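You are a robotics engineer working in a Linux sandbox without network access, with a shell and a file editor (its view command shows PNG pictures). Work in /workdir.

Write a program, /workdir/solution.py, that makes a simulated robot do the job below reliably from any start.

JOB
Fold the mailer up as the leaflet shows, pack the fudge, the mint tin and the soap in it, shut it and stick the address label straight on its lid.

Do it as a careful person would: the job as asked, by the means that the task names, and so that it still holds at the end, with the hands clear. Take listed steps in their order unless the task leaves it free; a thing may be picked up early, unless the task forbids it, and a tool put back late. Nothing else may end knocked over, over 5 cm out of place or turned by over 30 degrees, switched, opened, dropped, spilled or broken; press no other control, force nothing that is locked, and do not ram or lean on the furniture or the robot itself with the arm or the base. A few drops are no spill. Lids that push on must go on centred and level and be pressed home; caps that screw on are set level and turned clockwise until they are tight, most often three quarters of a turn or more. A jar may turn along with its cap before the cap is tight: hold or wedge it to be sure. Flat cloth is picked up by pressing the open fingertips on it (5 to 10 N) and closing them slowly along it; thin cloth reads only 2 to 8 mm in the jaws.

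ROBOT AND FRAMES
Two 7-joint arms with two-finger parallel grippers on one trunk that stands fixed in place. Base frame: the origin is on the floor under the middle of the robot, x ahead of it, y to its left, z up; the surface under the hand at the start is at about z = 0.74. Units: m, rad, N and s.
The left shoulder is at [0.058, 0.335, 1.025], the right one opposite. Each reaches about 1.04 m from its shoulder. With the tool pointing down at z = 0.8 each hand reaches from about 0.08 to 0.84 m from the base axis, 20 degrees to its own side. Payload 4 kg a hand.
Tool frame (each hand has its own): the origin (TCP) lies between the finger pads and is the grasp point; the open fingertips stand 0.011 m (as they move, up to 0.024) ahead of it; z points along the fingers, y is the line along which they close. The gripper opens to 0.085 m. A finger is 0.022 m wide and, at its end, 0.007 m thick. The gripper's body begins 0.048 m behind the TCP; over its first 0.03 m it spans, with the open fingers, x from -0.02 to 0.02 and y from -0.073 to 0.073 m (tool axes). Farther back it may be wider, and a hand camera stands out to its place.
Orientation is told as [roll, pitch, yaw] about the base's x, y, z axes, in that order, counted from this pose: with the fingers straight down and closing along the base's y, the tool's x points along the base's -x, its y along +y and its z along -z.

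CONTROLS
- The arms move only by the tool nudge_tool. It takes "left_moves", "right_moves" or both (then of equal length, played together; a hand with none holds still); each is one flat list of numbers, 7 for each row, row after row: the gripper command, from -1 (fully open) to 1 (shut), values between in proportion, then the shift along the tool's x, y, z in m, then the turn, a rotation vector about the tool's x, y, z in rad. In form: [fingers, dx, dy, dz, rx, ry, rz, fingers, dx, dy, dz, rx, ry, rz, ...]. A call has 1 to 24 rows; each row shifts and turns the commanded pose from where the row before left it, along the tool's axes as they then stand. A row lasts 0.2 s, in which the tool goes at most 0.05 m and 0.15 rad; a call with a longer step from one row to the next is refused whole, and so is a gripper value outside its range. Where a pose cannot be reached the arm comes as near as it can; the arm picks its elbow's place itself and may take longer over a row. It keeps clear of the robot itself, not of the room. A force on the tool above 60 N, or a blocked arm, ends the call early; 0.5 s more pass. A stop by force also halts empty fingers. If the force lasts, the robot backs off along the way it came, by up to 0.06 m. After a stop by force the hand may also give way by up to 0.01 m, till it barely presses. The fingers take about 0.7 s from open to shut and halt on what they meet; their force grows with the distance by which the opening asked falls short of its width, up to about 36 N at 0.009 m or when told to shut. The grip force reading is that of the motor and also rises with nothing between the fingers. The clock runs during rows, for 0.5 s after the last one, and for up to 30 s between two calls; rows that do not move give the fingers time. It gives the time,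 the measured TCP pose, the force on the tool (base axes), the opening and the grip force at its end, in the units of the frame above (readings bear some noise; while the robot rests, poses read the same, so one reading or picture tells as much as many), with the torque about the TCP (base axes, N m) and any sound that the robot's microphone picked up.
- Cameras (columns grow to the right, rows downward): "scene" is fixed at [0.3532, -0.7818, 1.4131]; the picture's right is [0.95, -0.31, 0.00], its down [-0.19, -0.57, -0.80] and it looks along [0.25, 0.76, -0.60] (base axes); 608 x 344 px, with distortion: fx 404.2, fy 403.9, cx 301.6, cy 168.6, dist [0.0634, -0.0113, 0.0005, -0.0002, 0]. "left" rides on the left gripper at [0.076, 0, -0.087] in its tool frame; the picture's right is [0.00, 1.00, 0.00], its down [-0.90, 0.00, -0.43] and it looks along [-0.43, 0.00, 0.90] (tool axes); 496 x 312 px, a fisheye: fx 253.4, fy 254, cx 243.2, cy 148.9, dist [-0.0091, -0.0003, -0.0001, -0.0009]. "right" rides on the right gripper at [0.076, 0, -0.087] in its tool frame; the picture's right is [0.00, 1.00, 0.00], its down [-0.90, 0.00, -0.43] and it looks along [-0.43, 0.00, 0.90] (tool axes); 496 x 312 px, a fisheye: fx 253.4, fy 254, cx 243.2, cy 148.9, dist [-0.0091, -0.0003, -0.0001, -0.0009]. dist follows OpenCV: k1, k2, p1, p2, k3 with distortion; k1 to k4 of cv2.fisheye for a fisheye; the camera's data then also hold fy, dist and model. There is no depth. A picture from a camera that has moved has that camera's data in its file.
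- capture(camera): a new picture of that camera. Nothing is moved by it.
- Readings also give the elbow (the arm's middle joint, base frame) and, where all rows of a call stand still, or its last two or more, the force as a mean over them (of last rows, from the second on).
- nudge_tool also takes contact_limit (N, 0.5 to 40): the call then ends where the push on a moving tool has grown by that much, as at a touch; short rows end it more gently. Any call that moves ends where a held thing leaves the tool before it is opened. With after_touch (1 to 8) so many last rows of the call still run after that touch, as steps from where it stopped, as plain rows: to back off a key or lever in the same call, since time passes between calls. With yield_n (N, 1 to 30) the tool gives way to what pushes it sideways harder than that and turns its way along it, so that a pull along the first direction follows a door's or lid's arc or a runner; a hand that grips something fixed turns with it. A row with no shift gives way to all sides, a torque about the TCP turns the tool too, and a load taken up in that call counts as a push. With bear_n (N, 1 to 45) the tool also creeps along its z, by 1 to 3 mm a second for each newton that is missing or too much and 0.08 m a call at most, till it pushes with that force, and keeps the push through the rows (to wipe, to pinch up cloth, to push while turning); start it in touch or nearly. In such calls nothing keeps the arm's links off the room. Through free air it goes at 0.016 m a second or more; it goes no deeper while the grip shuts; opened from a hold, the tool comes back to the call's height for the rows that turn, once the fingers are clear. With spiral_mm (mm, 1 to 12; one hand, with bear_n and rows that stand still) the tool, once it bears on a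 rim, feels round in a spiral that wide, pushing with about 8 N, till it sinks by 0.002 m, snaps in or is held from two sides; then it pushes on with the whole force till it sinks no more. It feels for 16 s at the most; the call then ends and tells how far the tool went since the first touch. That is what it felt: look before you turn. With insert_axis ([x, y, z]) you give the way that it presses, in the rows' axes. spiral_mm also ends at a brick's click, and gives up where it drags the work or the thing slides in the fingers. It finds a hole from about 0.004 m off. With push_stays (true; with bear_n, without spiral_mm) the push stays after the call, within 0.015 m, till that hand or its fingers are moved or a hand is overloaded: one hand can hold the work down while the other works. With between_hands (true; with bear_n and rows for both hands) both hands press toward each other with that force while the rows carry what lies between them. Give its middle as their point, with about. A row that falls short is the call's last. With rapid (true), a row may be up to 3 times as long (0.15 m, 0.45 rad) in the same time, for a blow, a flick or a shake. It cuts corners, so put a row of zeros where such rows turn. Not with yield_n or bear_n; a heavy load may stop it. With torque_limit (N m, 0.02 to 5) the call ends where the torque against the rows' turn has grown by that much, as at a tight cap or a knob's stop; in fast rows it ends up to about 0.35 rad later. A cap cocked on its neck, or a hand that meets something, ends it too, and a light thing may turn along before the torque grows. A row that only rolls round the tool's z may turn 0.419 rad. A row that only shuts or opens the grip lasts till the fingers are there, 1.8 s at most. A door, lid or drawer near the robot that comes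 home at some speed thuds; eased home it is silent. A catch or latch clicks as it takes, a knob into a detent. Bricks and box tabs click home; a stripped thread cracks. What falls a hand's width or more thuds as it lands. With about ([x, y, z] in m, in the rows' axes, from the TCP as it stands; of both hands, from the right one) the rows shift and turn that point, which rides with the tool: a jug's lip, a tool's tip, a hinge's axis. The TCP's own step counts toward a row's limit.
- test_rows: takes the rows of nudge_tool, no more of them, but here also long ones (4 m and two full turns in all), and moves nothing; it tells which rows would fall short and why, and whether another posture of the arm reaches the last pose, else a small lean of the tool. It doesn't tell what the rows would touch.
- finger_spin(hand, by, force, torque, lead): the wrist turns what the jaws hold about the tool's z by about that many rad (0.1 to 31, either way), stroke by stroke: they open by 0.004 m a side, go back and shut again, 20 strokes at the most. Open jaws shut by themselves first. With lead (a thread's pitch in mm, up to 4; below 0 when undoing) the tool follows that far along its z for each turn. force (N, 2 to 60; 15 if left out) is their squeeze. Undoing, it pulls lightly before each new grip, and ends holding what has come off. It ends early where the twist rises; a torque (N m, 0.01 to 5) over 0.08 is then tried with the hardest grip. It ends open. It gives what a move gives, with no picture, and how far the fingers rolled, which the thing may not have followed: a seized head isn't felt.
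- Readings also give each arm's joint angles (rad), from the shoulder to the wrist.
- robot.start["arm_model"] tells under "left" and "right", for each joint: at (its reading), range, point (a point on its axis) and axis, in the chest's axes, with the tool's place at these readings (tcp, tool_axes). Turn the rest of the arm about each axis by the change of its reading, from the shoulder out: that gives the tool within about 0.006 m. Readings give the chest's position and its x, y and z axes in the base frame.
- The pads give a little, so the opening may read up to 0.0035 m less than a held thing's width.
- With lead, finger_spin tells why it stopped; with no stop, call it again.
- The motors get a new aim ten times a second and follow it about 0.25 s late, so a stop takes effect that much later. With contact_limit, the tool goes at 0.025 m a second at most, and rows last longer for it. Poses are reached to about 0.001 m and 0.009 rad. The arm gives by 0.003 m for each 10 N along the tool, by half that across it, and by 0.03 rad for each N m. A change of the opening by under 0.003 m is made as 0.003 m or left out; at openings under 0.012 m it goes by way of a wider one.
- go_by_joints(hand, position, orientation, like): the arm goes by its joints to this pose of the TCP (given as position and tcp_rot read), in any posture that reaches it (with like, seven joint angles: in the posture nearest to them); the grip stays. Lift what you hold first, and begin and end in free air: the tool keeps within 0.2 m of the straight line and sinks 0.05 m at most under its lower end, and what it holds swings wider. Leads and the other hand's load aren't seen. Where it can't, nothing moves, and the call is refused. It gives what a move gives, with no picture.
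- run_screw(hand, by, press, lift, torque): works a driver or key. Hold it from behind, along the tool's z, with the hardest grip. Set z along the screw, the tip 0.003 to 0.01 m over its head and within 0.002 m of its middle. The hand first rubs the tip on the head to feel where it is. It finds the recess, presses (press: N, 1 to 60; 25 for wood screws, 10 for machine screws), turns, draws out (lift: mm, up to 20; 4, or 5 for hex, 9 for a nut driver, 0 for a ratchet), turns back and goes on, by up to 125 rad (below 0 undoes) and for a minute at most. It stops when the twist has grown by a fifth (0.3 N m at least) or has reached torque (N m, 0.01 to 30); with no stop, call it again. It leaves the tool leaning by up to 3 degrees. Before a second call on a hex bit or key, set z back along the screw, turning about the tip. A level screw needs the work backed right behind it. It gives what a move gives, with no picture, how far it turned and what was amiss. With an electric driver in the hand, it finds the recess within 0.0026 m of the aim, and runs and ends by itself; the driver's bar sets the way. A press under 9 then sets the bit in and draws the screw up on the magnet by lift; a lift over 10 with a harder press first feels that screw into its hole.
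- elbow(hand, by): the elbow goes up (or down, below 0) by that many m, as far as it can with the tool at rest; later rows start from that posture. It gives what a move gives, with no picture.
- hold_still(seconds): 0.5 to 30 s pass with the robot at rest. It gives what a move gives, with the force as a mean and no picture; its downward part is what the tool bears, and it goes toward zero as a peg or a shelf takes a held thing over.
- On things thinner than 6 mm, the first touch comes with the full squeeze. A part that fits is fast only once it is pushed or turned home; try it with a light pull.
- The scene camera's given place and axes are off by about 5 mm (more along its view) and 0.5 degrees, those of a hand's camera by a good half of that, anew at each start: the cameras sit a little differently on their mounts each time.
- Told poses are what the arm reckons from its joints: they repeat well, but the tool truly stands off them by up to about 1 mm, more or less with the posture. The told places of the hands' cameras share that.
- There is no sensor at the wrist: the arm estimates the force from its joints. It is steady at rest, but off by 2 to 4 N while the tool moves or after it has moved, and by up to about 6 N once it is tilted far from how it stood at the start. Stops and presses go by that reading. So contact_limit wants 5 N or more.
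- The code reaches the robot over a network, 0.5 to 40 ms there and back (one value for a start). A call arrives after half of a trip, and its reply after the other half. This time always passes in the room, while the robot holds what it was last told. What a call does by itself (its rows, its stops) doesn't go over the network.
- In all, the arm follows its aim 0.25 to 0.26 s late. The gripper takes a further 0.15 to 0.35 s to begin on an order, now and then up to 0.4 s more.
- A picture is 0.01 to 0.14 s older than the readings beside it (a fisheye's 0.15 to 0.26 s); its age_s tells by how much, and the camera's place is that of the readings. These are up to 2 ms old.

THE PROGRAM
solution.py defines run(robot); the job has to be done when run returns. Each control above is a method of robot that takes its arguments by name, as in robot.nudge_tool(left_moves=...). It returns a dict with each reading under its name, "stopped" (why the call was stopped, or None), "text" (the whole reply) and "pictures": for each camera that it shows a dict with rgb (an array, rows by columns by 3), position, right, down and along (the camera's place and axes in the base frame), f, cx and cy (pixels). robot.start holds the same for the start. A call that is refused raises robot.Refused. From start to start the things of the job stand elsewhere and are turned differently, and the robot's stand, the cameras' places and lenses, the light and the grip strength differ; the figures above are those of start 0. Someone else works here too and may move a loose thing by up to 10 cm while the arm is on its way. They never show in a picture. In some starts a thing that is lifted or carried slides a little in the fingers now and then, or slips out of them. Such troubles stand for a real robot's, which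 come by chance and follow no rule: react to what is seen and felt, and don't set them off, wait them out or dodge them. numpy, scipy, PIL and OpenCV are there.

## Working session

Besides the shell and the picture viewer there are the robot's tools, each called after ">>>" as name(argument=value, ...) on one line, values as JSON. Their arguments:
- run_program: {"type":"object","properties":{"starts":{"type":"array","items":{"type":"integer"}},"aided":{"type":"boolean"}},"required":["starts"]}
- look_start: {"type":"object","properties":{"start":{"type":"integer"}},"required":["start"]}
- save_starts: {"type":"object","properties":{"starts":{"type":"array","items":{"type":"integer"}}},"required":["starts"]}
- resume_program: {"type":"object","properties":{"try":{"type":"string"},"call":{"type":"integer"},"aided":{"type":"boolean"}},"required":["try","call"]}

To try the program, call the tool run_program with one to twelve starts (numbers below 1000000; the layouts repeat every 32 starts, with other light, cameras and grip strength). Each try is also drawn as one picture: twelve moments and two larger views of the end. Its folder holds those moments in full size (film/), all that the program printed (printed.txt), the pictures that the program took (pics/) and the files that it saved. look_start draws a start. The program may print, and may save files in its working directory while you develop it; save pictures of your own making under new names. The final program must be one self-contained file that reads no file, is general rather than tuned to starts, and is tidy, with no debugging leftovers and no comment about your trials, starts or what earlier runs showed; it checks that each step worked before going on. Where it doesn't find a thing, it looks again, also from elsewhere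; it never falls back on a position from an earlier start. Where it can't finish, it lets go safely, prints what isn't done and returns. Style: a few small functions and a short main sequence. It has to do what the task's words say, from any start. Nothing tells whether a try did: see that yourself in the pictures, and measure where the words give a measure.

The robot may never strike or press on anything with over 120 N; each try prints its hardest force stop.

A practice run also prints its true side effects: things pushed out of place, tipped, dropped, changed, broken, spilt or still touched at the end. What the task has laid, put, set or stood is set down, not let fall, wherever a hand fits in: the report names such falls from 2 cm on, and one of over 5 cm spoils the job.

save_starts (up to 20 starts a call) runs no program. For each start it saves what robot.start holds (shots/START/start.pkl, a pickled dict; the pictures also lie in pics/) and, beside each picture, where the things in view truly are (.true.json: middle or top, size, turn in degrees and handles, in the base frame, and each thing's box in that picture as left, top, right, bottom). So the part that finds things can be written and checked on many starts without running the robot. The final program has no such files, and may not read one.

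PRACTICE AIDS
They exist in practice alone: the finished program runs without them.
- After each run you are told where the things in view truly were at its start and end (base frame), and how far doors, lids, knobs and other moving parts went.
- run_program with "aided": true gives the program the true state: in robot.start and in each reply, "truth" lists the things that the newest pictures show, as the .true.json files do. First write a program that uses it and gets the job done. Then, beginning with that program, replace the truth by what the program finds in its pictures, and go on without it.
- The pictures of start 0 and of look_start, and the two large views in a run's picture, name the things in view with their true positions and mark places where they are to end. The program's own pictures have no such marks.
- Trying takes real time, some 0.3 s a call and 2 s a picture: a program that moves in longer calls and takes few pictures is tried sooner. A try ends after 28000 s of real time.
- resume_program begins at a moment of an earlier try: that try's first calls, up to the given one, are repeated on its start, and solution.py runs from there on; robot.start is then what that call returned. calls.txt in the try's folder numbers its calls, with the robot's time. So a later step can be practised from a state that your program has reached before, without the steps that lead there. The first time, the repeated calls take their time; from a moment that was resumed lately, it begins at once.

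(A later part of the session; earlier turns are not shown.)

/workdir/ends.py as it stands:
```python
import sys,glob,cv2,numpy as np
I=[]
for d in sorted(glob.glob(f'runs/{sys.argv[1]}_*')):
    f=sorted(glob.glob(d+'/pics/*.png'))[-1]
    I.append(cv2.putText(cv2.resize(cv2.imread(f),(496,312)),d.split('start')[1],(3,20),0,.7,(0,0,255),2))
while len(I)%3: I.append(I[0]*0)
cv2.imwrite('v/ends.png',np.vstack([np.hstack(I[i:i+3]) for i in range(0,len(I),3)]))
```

>>> run_program(starts=[480,481,482,483,484,485,486,487,488,489])

```text
start 480: the program ran to its end; ended at 1090 s after 620 calls; force stops 0; side effects: none; picture: runs/165_start480/film.png
truly, at the start (base frame, m): mailer middle [0.63, -0.033, 0.741], turned 138.0 degrees; fudge middle [0.671, 0.251, 0.748], turned -102.0 degrees; mailer inside top [0.627, -0.036, 0.743], turned 138.0 degrees; mint tin middle [0.567, 0.365, 0.748], turned -136.0 degrees; soap middle [0.501, 0.246, 0.748], turned 88.0 degrees; address label middle [0.684, -0.423, 0.816], turned -108.0 degrees; mailer lid middle [0.504, -0.17, 0.741], turned to -0.0 degrees (shut 90.0, open 0.0); mailer tuck flap middle [0.445, -0.235, 0.741], turned to -0.0 degrees (shut 90.0, open 0.0); mailer back wall middle [0.566, -0.102, 0.741], turned to -0.0 degrees (shut 90.0, open 0.0); mailer left lid wing middle [0.587, -0.246, 0.741], turned to 0.0 degrees (shut 90.0, open 0.0); mailer right lid wing middle [0.421, -0.094, 0.741], turned to 0.0 degrees (shut 90.0, open 0.0); mailer left back ear middle [0.657, -0.183, 0.741], turned to 0.0 degrees (shut 90.0, open 0.0); mailer right inner wall middle [0.476, 0.108, 0.741], turned to 0.0 degrees (shut 90.0, open 0.0); mailer right back ear middle [0.478, -0.019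, 0.741], turned to 0.0 degrees (shut 90.0, open 0.0); mailer right wall top middle [0.504, 0.083, 0.741], turned to 0.0 degrees (shut 90.0, open 0.0); mailer right front ear middle [0.602, 0.117, 0.741], turned to -0.0 degrees (shut 90.0, open 0.0)
truly, at the end (base frame, m): address label middle [0.539, 0.003, 0.81], turned -92.0 degrees
truly, parts that move: mailer lid turns from 90 (shut) to 0 (open) degrees: -0 at the start, -3.3 to 91.5 on the way, 91.5 at the end; mailer tuck flap turns from 90 (shut) to 0 (open) degrees: -0 at the start, -0 to 127.7 on the way, 88.1 at the end; mailer back wall turns from 90 (shut) to 0 (open) degrees: -0 at the start, -0.1 to 143.7 on the way, 90.8 at the end; mailer left lid wing turns from 90 (shut) to 0 (open) degrees: 0 at the start, 0 to 161.2 on the way, 89.2 at the end; mailer right lid wing turns from 90 (shut) to 0 (open) degrees: 0 at the start, 0 to 155.1 on the way, 91.3 at the end; mailer left back ear turns from 90 (shut) to 0 (open) degrees: 0 at the start, -17.4 to 149.9 on the way, 89.5 at the end; mailer right inner wall turns from 90 (shut) to 0 (open) degrees: 0 at the start, 0 to 154.7 on the way, 88.8 at the end; mailer right back ear turns from 90 (shut) to 0 (open) degrees: 0 at the start, -5.3 to 152.2 on the way, 89.5 at the end

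start 481: the program ran to its end; ended at 1056 s after 596 calls; force stops 0; side effects: none; picture: runs/165_start481/film.png
truly, at the start (base frame, m): mailer middle [0.562, 0.082, 0.741], turned -173.0 degrees; fudge middle [0.675, 0.444, 0.748], turned -35.0 degrees; mailer inside top [0.563, 0.078, 0.743], turned -173.0 degrees; mint tin middle [0.505, 0.554, 0.748], turned -167.0 degrees; soap middle [0.436, 0.397, 0.748], turned -156.0 degrees; address label middle [0.431, -0.327, 0.816], turned -65.0 degrees; mailer right back ear middle [0.453, -0.024, 0.741], turned to 0.0 degrees (shut 90.0, open 0.0); mailer right inner wall middle [0.356, 0.058, 0.741], turned to -0.0 degrees (shut 90.0, open 0.0); mailer right wall top middle [0.393, 0.062, 0.741], turned to -0.0 degrees (shut 90.0, open 0.0); mailer right outer wall middle [0.43, 0.066, 0.741], turned to -0.0 degrees (shut 90.0, open 0.0); mailer right lid wing middle [0.472, -0.116, 0.741], turned to 0.0 degrees (shut 90.0, open 0.0); mailer right front ear middle [0.431, 0.159, 0.741], turned to -0.0 degrees (shut 90.0, open 0.0); mailer back wall middle [0.573, -0.011, 0.741], turned to -0.0 degrees (shut 90.0, open 0.0); mailer front wall middle [0.552, 0.174, 0.741], turned to 0.0 degrees (shut 90.0, open 0.0); mailer lid middle [0.584, -0.103, 0.741], turned to -0.0 degrees (shut 90.0, open 0.0); label feeder middle [0.461, -0.313, 0.777], turned -65.0 degrees
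truly, at the end (base frame, m): address label middle [0.535, -0.001, 0.81], turned -92.0 degrees; label feeder middle [0.461, -0.313, 0.777], turned -65.0 degrees
truly, parts that move: mailer right back ear turns from 90 (shut) to 0 (open) degrees: 0 at the start, -5.6 to 151.2 on the way, 89.5 at the end; mailer right inner wall turns from 90 (shut) to 0 (open) degrees: -0 at the start, -0.2 to 154.5 on the way, 88.8 at the end; mailer right wall top turns from 90 (shut) to 0 (open) degrees: -0 at the start, -0 to 94 on the way, 90.6 at the end; mailer right outer wall turns from 90 (shut) to 0 (open) degrees: -0 at the start, -0 to 90.5 on the way, 89.6 at the end; mailer right lid wing turns from 90 (shut) to 0 (open) degrees: 0 at the start, 0 to 159 on the way, 93.3 at the end; mailer right front ear turns from 90 (shut) to 0 (open) degrees: -0 at the start, -13.9 to 157.1 on the way, 89.7 at the end; mailer back wall turns from 90 (shut) to 0 (open) degrees: -0 at the start, -0.1 to 143.8 on the way, 90.8 at the end; mailer front wall turns from 90 (shut) to 0 (open) degrees: 0 at the start, -0.1 to 143 on the way, 89.4 at the end

start 482: the program ran to its end; ended at 983 s after 551 calls; force stops 0; side effects: none; picture: runs/165_start482/film.png
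truly, at the start (base frame, m): mailer middle [0.487, -0.051, 0.741], turned -85.0 degrees; fudge middle [0.73, 0.322, 0.748], turned -153.0 degrees; mailer inside top [0.491, -0.051, 0.743], turned -85.0 degrees; mint tin middle [0.586, 0.228, 0.748], turned 65.0 degrees; soap middle [0.454, 0.276, 0.748], turned -112.0 degrees; address label middle [0.494, -0.421, 0.816], turned -105.0 degrees; mailer left inner wall middle [0.467, 0.156, 0.741], turned to 0.0 degrees (shut 90.0, open 0.0); mailer left wall top middle [0.471, 0.119, 0.741], turned to 0.0 degrees (shut 90.0, open 0.0); mailer left outer wall middle [0.474, 0.081, 0.741], turned to -0.0 degrees (shut 90.0, open 0.0); mailer left back ear middle [0.567, 0.078, 0.741], turned to 0.0 degrees (shut 90.0, open 0.0); mailer left front ear middle [0.384, 0.061, 0.741], turned to -0.0 degrees (shut 90.0, open 0.0); mailer right front ear middle [0.407, -0.181, 0.741], turned to -0.0 degrees (shut 90.0, open 0.0); mailer left lid wing middle [0.661, 0.079, 0.741], turned to 0.0 degrees (shut 90.0, open 0.0); mailer right outer wall middle [0.5, -0.183, 0.741], turned to -0.0 degrees (shut 90.0, open 0.0); mailer right wall top middle [0.503, -0.221, 0.741], turned to 0.0 degrees (shut 90.0, open 0.0); mailer right inner wall middle [0.507, -0.258, 0.741], turned to 0.0 degrees (shut 90.0, open 0.0)
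truly, at the end (base frame, m): address label middle [0.538, 0.002, 0.81], turned -92.0 degrees
truly, parts that move: mailer left inner wall turns from 90 (shut) to 0 (open) degrees: 0 at the start, 0 to 154.5 on the way, 89.7 at the end; mailer left wall top turns from 90 (shut) to 0 (open) degrees: 0 at the start, 0 to 94 on the way, 89.7 at the end; mailer left outer wall turns from 90 (shut) to 0 (open) degrees: -0 at the start, -0 to 90.5 on the way, 89.6 at the end; mailer left back ear turns from 90 (shut) to 0 (open) degrees: 0 at the start, -17.1 to 149.2 on the way, 89.5 at the end; mailer left front ear turns from 90 (shut) to 0 (open) degrees: -0 at the start, -16.3 to 157.6 on the way, 89.5 at the end; mailer right front ear turns from 90 (shut) to 0 (open) degrees: -0 at the start, -1 to 157.9 on the way, 89.7 at the end; mailer left lid wing turns from 90 (shut) to 0 (open) degrees: 0 at the start, 0 to 158.9 on the way, 89.2 at the end; mailer right outer wall turns from 90 (shut) to 0 (open) degrees: -0 at the start, -0 to 90.5 on the way, 89.6 at the end

start 483: the program ran to its end; ended at 1024 s after 580 calls; force stops 0; side effects: none; picture: runs/165_start483/film.png
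truly, at the start (base frame, m): mailer middle [0.498, -0.136, 0.741], turned -15.0 degrees; fudge middle [0.607, 0.387, 0.748], turned -107.0 degrees; mailer inside top [0.499, -0.132, 0.743], turned -15.0 degrees; mint tin middle [0.424, 0.188, 0.748], turned 91.0 degrees; soap middle [0.361, 0.407, 0.748], turned -178.0 degrees; address label middle [0.475, -0.386, 0.816], turned -121.0 degrees; mailer front wall middle [0.475, -0.226, 0.741], turned to 0.0 degrees (shut 90.0, open 0.0); mailer right front ear middle [0.592, -0.256, 0.741], turned to -0.0 degrees (shut 90.0, open 0.0); mailer right outer wall middle [0.627, -0.17, 0.741], turned to -0.0 degrees (shut 90.0, open 0.0); label feeder middle [0.503, -0.403, 0.777], turned -121.0 degrees; mailer left front ear middle [0.358, -0.195, 0.741], turned to -0.0 degrees (shut 90.0, open 0.0); mailer back wall middle [0.522, -0.046, 0.741], turned to -0.0 degrees (shut 90.0, open 0.0); mailer right wall top middle [0.664, -0.179, 0.741], turned to 0.0 degrees (shut 90.0, open 0.0); mailer left outer wall middle [0.37, -0.103, 0.741], turned to -0.0 degrees (shut 90.0, open 0.0); mailer right back ear middle [0.639, -0.078, 0.741], turned to 0.0 degrees (shut 90.0, open 0.0); mailer right inner wall middle [0.7, -0.189, 0.741], turned to 0.0 degrees (shut 90.0, open 0.0)
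truly, at the end (base frame, m): address label middle [0.535, 0.004, 0.81], turned -90.0 degrees
truly, parts that move: mailer front wall turns from 90 (shut) to 0 (open) degrees: 0 at the start, 0 to 143.6 on the way, 89.4 at the end; mailer right front ear turns from 90 (shut) to 0 (open) degrees: -0 at the start, -4.5 to 157.2 on the way, 89.7 at the end; mailer right outer wall turns from 90 (shut) to 0 (open) degrees: -0 at the start, -0 to 90.5 on the way, 89.6 at the end; mailer left front ear turns from 90 (shut) to 0 (open) degrees: -0 at the start, -17.7 to 155.8 on the way, 89.5 at the end; mailer back wall turns from 90 (shut) to 0 (open) degrees: -0 at the start, -0.1 to 143.8 on the way, 90.8 at the end; mailer right wall top turns from 90 (shut) to 0 (open) degrees: 0 at the start, 0 to 94 on the way, 90.3 at the end; mailer left outer wall turns from 90 (shut) to 0 (open) degrees: -0 at the start, -0 to 90.5 on the way, 89.6 at the end; mailer right back ear turns from 90 (shut) to 0 (open) degrees: 0 at the start, -5.6 to 151.1 on the way, 89.5 at the end

start 484: the program ran to its end; ended at 1104 s after 630 calls; force stops 0; side effects: none; picture: runs/165_start484/film.png
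truly, at the start (base frame, m): mailer middle [0.519, -0.041, 0.741], turned -99.0 degrees; fudge middle [0.629, 0.341, 0.748], turned -99.0 degrees; mailer inside top [0.523, -0.041, 0.743], turned -99.0 degrees; mint tin middle [0.685, 0.147, 0.748], turned -136.0 degrees; soap middle [0.506, 0.275, 0.748], turned -150.0 degrees; address label middle [0.658, -0.347, 0.816], turned -64.0 degrees; mailer right outer wall middle [0.499, -0.172, 0.741], turned to -0.0 degrees (shut 90.0, open 0.0); mailer right wall top middle [0.493, -0.209, 0.741], turned to 0.0 degrees (shut 90.0, open 0.0); mailer right back ear middle [0.591, -0.174, 0.741], turned to 0.0 degrees (shut 90.0, open 0.0); mailer left inner wall middle [0.55, 0.165, 0.741], turned to 0.0 degrees (shut 90.0, open 0.0); mailer right inner wall middle [0.487, -0.246, 0.741], turned to 0.0 degrees (shut 90.0, open 0.0); mailer right front ear middle [0.409, -0.146, 0.741], turned to -0.0 degrees (shut 90.0, open 0.0); mailer left wall top middle [0.545, 0.128, 0.741], turned to 0.0 degrees (shut 90.0, open 0.0); mailer back wall middle [0.611, -0.055, 0.741], turned to -0.0 degrees (shut 90.0, open 0.0); mailer front wall middle [0.427, -0.026, 0.741], turned to 0.0 degrees (shut 90.0, open 0.0); mailer right lid wing middle [0.685, -0.18, 0.741], turned to 0.0 degrees (shut 90.0, open 0.0)
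truly, at the end (base frame, m): address label middle [0.535, 0.003, 0.81], turned -90.0 degrees
truly, parts that move: mailer right outer wall turns from 90 (shut) to 0 (open) degrees: -0 at the start, -0 to 90.5 on the way, 89.6 at the end; mailer right wall top turns from 90 (shut) to 0 (open) degrees: 0 at the start, 0 to 94 on the way, 90.2 at the end; mailer right back ear turns from 90 (shut) to 0 (open) degrees: 0 at the start, -5.5 to 152.2 on the way, 89.5 at the end; mailer left inner wall turns from 90 (shut) to 0 (open) degrees: 0 at the start, -0.1 to 154.4 on the way, 89.9 at the end; mailer right inner wall turns from 90 (shut) to 0 (open) degrees: 0 at the start, 0 to 154.6 on the way, 89.2 at the end; mailer right front ear turns from 90 (shut) to 0 (open) degrees: -0 at the start, -1.9 to 154 on the way, 89.5 at the end; mailer left wall top turns from 90 (shut) to 0 (open) degrees: 0 at the start, 0 to 94 on the way, 89.5 at the end; mailer back wall turns from 90 (shut) to 0 (open) degrees: -0 at the start, -0 to 143.8 on the way, 90.8 at the end

start 485: the program ran to its end; ended at 1047 s after 568 calls; force stops 0; side effects: none; picture: runs/165_start485/film.png
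truly, at the start (base frame, m): mailer middle [0.549, 0.037, 0.741], turned -120.0 degrees; fudge middle [0.613, 0.496, 0.748], turned -83.0 degrees; mailer inside top [0.553, 0.035, 0.743], turned -120.0 degrees; mint tin middle [0.736, 0.302, 0.748], turned 1.0 degrees; soap middle [0.588, 0.335, 0.748], turned 79.0 degrees; address label middle [0.577, -0.331, 0.816], turned -69.0 degrees; mailer right back ear middle [0.568, -0.114, 0.741], turned to 0.0 degrees (shut 90.0, open 0.0); mailer right outer wall middle [0.482, -0.078, 0.741], turned to -0.0 degrees (shut 90.0, open 0.0); mailer right wall top middle [0.463, -0.111, 0.741], turned to 0.0 degrees (shut 90.0, open 0.0); mailer left front ear middle [0.531, 0.188, 0.741], turned to -0.0 degrees (shut 90.0, open 0.0); mailer right inner wall middle [0.444, -0.143, 0.741], turned to 0.0 degrees (shut 90.0, open 0.0); mailer right lid wing middle [0.653, -0.154, 0.741], turned to 0.0 degrees (shut 90.0, open 0.0); mailer back wall middle [0.63, -0.01, 0.741], turned to -0.0 degrees (shut 90.0, open 0.0); mailer right front ear middle [0.409, -0.021, 0.741], turned to -0.0 degrees (shut 90.0, open 0.0); label feeder middle [0.608, -0.319, 0.777], turned -69.0 degrees; mailer left wall top middle [0.635, 0.184, 0.741], turned to 0.0 degrees (shut 90.0, open 0.0)
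truly, at the end (base frame, m): address label middle [0.535, 0.004, 0.81], turned -91.0 degrees
truly, parts that move: mailer right back ear turns from 90 (shut) to 0 (open) degrees: 0 at the start, -6.9 to 150.8 on the way, 89.5 at the end; mailer right outer wall turns from 90 (shut) to 0 (open) degrees: -0 at the start, -0 to 90.5 on the way, 89.6 at the end; mailer right wall top turns from 90 (shut) to 0 (open) degrees: 0 at the start, 0 to 94 on the way, 89.7 at the end; mailer left front ear turns from 90 (shut) to 0 (open) degrees: -0 at the start, -17.3 to 156.7 on the way, 89.5 at the end; mailer right inner wall turns from 90 (shut) to 0 (open) degrees: 0 at the start, 0 to 154.6 on the way, 89.7 at the end; mailer right lid wing turns from 90 (shut) to 0 (open) degrees: 0 at the start, 0 to 157 on the way, 93.2 at the end; mailer back wall turns from 90 (shut) to 0 (open) degrees: -0 at the start, -0 to 144.3 on the way, 90.8 at the end; mailer right front ear turns from 90 (shut) to 0 (open) degrees: -0 at the start, -4.8 to 155.2 on the way, 89.5 at the end

start 486: the program ran to its end; ended at 1065 s after 607 calls; force stops 0; side effects: none; picture: runs/165_start486/film.png
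truly, at the start (base frame, m): mailer middle [0.63, -0.032, 0.741], turned 74.0 degrees; fudge middle [0.741, 0.407, 0.748], turned 30.0 degrees; mailer inside top [0.626, -0.031, 0.743], turned 74.0 degrees; mint tin middle [0.517, 0.197, 0.748], turned 143.0 degrees; soap middle [0.609, 0.333, 0.748], turned 50.0 degrees; address label middle [0.577, -0.465, 0.816], turned -62.0 degrees; mailer left lid wing middle [0.42, -0.088, 0.741], turned to 0.0 degrees (shut 90.0, open 0.0); mailer left back ear middle [0.507, -0.123, 0.741], turned to 0.0 degrees (shut 90.0, open 0.0); mailer right lid wing middle [0.483, 0.128, 0.741], turned to 0.0 degrees (shut 90.0, open 0.0); mailer lid middle [0.452, 0.02, 0.741], turned to -0.0 degrees (shut 90.0, open 0.0); mailer left outer wall middle [0.592, -0.16, 0.741], turned to -0.0 degrees (shut 90.0, open 0.0); mailer left wall top middle [0.582, -0.196, 0.741], turned to 0.0 degrees (shut 90.0, open 0.0); mailer back wall middle [0.54, -0.006, 0.741], turned to -0.0 degrees (shut 90.0, open 0.0); mailer left inner wall middle [0.571, -0.232, 0.741], turned to 0.0 degrees (shut 90.0, open 0.0); mailer right back ear middle [0.576, 0.11, 0.741], turned to 0.0 degrees (shut 90.0, open 0.0); mailer tuck flap middle [0.367, 0.045, 0.741], turned to -0.0 degrees (shut 90.0, open 0.0)
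truly, at the end (base frame, m): address label middle [0.536, 0.003, 0.81], turned -91.0 degrees
truly, parts that move: mailer left lid wing turns from 90 (shut) to 0 (open) degrees: 0 at the start, 0 to 159.6 on the way, 89.2 at the end; mailer left back ear turns from 90 (shut) to 0 (open) degrees: 0 at the start, -17.8 to 150.2 on the way, 89.5 at the end; mailer right lid wing turns from 90 (shut) to 0 (open) degrees: 0 at the start, 0 to 159 on the way, 93.6 at the end; mailer lid turns from 90 (shut) to 0 (open) degrees: -0 at the start, -3.3 to 91.5 on the way, 91.5 at the end; mailer left outer wall turns from 90 (shut) to 0 (open) degrees: -0 at the start, -0 to 90.5 on the way, 89.6 at the end; mailer left wall top turns from 90 (shut) to 0 (open) degrees: 0 at the start, 0 to 94 on the way, 89.7 at the end; mailer back wall turns from 90 (shut) to 0 (open) degrees: -0 at the start, -0 to 143.6 on the way, 90.8 at the end; mailer left inner wall turns from 90 (shut) to 0 (open) degrees: 0 at the start, 0 to 154.6 on the way, 89.7 at the end

start 487: the program ran to its end; ended at 1028 s after 580 calls; force stops 0; side effects: none; picture: runs/165_start487/film.png
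truly, at the start (base frame, m): mailer middle [0.53, 0.086, 0.741], turned -106.0 degrees; fudge middle [0.653, 0.422, 0.748], turned 162.0 degrees; mailer inside top [0.534, 0.085, 0.743], turned -106.0 degrees; mint tin middle [0.721, 0.273, 0.748], turned -170.0 degrees; soap middle [0.527, 0.437, 0.748], turned 118.0 degrees; address label middle [0.508, -0.313, 0.816], turned -109.0 degrees; mailer right wall top middle [0.482, -0.078, 0.741], turned to 0.0 degrees (shut 90.0, open 0.0); mailer right back ear middle [0.584, -0.056, 0.741], turned to 0.0 degrees (shut 90.0, open 0.0); mailer right inner wall middle [0.472, -0.114, 0.741], turned to 0.0 degrees (shut 90.0, open 0.0); mailer right outer wall middle [0.493, -0.042, 0.741], turned to -0.0 degrees (shut 90.0, open 0.0); mailer right lid wing middle [0.677, -0.074, 0.741], turned to 0.0 degrees (shut 90.0, open 0.0); mailer right front ear middle [0.407, -0.005, 0.741], turned to -0.0 degrees (shut 90.0, open 0.0); mailer back wall middle [0.62, 0.06, 0.741], turned to -0.0 degrees (shut 90.0, open 0.0); label feeder middle [0.54, -0.324, 0.777], turned -109.0 degrees; mailer left front ear middle [0.475, 0.228, 0.741], turned to -0.0 degrees (shut 90.0, open 0.0); mailer left inner wall middle [0.588, 0.286, 0.741], turned to 0.0 degrees (shut 90.0, open 0.0)
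truly, at the end (base frame, m): address label middle [0.525, 0.008, 0.81], turned -91.0 degrees
truly, parts that move: mailer right wall top turns from 90 (shut) to 0 (open) degrees: 0 at the start, 0 to 94 on the way, 90.4 at the end; mailer right back ear turns from 90 (shut) to 0 (open) degrees: 0 at the start, -4.5 to 151.8 on the way, 89.5 at the end; mailer right inner wall turns from 90 (shut) to 0 (open) degrees: 0 at the start, -0.1 to 154.6 on the way, 89 at the end; mailer right outer wall turns from 90 (shut) to 0 (open) degrees: -0 at the start, -0 to 90.5 on the way, 89.6 at the end; mailer right lid wing turns from 90 (shut) to 0 (open) degrees: 0 at the start, 0 to 158.3 on the way, 94.1 at the end; mailer right front ear turns from 90 (shut) to 0 (open) degrees: -0 at the start, -3.9 to 157.4 on the way, 89.7 at the end; mailer back wall turns from 90 (shut) to 0 (open) degrees: -0 at the start, -0 to 143.4 on the way, 90.8 at the end; mailer left front ear turns from 90 (shut) to 0 (open) degrees: -0 at the start, -17.6 to 157.2 on the way, 89.5 at the end

start 488: the program ran to its end; ended at 1075 s after 616 calls; force stops 0; side effects: none; picture: runs/165_start488/film.png
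truly, at the start (base frame, m): mailer middle [0.569, -0.072, 0.741], turned -18.0 degrees; fudge middle [0.575, 0.312, 0.748], turned 114.0 degrees; mailer inside top [0.57, -0.068, 0.743], turned -18.0 degrees; mint tin middle [0.38, 0.319, 0.748], turned -84.0 degrees; soap middle [0.71, 0.352, 0.748], turned 80.0 degrees; address label middle [0.438, -0.333, 0.816], turned -78.0 degrees; mailer left lid wing middle [0.519, 0.14, 0.741], turned to 0.0 degrees (shut 90.0, open 0.0); mailer tuck flap middle [0.654, 0.188, 0.741], turned to -0.0 degrees (shut 90.0, open 0.0); mailer left back ear middle [0.482, 0.053, 0.741], turned to 0.0 degrees (shut 90.0, open 0.0); mailer lid middle [0.626, 0.104, 0.741], turned to -0.0 degrees (shut 90.0, open 0.0); mailer left front ear middle [0.425, -0.122, 0.741], turned to -0.0 degrees (shut 90.0, open 0.0); mailer back wall middle [0.598, 0.017, 0.741], turned to -0.0 degrees (shut 90.0, open 0.0); mailer front wall middle [0.54, -0.16, 0.741], turned to 0.0 degrees (shut 90.0, open 0.0); mailer left outer wall middle [0.442, -0.031, 0.741], turned to -0.0 degrees (shut 90.0, open 0.0); label feeder middle [0.471, -0.326, 0.777], turned -78.0 degrees; mailer left wall top middle [0.406, -0.019, 0.741], turned to 0.0 degrees (shut 90.0, open 0.0)
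truly, at the end (base frame, m): address label middle [0.538, 0.002, 0.81], turned -91.0 degrees
truly, parts that move: mailer left lid wing turns from 90 (shut) to 0 (open) degrees: 0 at the start, 0 to 162.7 on the way, 90.4 at the end; mailer tuck flap turns from 90 (shut) to 0 (open) degrees: -0 at the start, -0 to 128.8 on the way, 88.1 at the end; mailer left back ear turns from 90 (shut) to 0 (open) degrees: 0 at the start, -17.5 to 153.8 on the way, 89.5 at the end; mailer lid turns from 90 (shut) to 0 (open) degrees: -0 at the start, -3.7 to 91.5 on the way, 91.5 at the end; mailer left front ear turns from 90 (shut) to 0 (open) degrees: -0 at the start, -17.2 to 157.3 on the way, 89.5 at the end; mailer back wall turns from 90 (shut) to 0 (open) degrees: -0 at the start, -0.1 to 143.9 on the way, 90.8 at the end; mailer front wall turns from 90 (shut) to 0 (open) degrees: 0 at the start, -0.1 to 143.7 on the way, 89.4 at the end; mailer left outer wall turns from 90 (shut) to 0 (open) degrees: -0 at the start, -0 to 90.5 on the way, 89.6 at the end

start 489: the program ran to its end; ended at 1046 s after 580 calls; force stops 0; side effects: none; picture: runs/165_start489/film.png
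truly, at the start (base frame, m): mailer middle [0.584, -0.028, 0.741], turned -56.0 degrees; fudge middle [0.764, 0.258, 0.748], turned 1.0 degrees; mailer inside top [0.587, -0.025, 0.743], turned -56.0 degrees; mint tin middle [0.676, 0.38, 0.748], turned -78.0 degrees; soap middle [0.511, 0.293, 0.748], turned 128.0 degrees; address label middle [0.636, -0.367, 0.816], turned -77.0 degrees; mailer right front ear middle [0.576, -0.18, 0.741], turned to -0.0 degrees (shut 90.0, open 0.0); mailer front wall middle [0.507, -0.08, 0.741], turned to 0.0 degrees (shut 90.0, open 0.0); mailer right outer wall middle [0.659, -0.138, 0.741], turned to -0.0 degrees (shut 90.0, open 0.0); mailer right wall top middle [0.68, -0.169, 0.741], turned to 0.0 degrees (shut 90.0, open 0.0); mailer right inner wall middle [0.701, -0.2, 0.741], turned to 0.0 degrees (shut 90.0, open 0.0); label feeder middle [0.669, -0.36, 0.777], turned -77.0 degrees; mailer left front ear middle [0.44, 0.021, 0.741], turned to -0.0 degrees (shut 90.0, open 0.0); mailer left inner wall middle [0.467, 0.144, 0.741], turned to 0.0 degrees (shut 90.0, open 0.0); mailer right back ear middle [0.729, -0.076, 0.741], turned to 0.0 degrees (shut 90.0, open 0.0); mailer left wall top middle [0.488, 0.114, 0.741], turned to 0.0 degrees (shut 90.0, open 0.0)
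truly, at the end (base frame, m): address label middle [0.535, 0.002, 0.81], turned -91.0 degrees
truly, parts that move: mailer right front ear turns from 90 (shut) to 0 (open) degrees: -0 at the start, -12.5 to 156.4 on the way, 89.6 at the end; mailer front wall turns from 90 (shut) to 0 (open) degrees: 0 at the start, 0 to 142.3 on the way, 89.4 at the end; mailer right outer wall turns from 90 (shut) to 0 (open) degrees: -0 at the start, -0 to 90.5 on the way, 89.6 at the end; mailer right wall top turns from 90 (shut) to 0 (open) degrees: 0 at the start, 0 to 94 on the way, 90.9 at the end; mailer right inner wall turns from 90 (shut) to 0 (open) degrees: 0 at the start, -0.1 to 154.5 on the way, 88.5 at the end; mailer left front ear turns from 90 (shut) to 0 (open) degrees: -0 at the start, -14.4 to 155.1 on the way, 89.5 at the end; mailer left inner wall turns from 90 (shut) to 0 (open) degrees: 0 at the start, 0 to 154.4 on the way, 90 at the end; mailer right back ear turns from 90 (shut) to 0 (open) degrees: 0 at the start, -4.4 to 150.6 on the way, 89.5 at the end
```

```bash
cd /workdir && python3 ends.py 165 && for d in runs/165_*; do echo "$d: $(cat $d/printed.txt | tr '\n' '|' | cut -c1-300)  left pics: $(ls $d/pics/*left.png | wc -l) right: $(ls $d/pics/*right.png | wc -l)"; done
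```

```text
runs/165_start480:   left pics: 70 right: 43
runs/165_start481:   left pics: 66 right: 42
runs/165_start482:   left pics: 60 right: 37
runs/165_start483:   left pics: 66 right: 39
runs/165_start484:   left pics: 77 right: 39
runs/165_start485:   left pics: 62 right: 39
runs/165_start486:   left pics: 67 right: 44
runs/165_start487:   left pics: 63 right: 40
runs/165_start488:   left pics: 72 right: 41
runs/165_start489:   left pics: 66 right: 39
```

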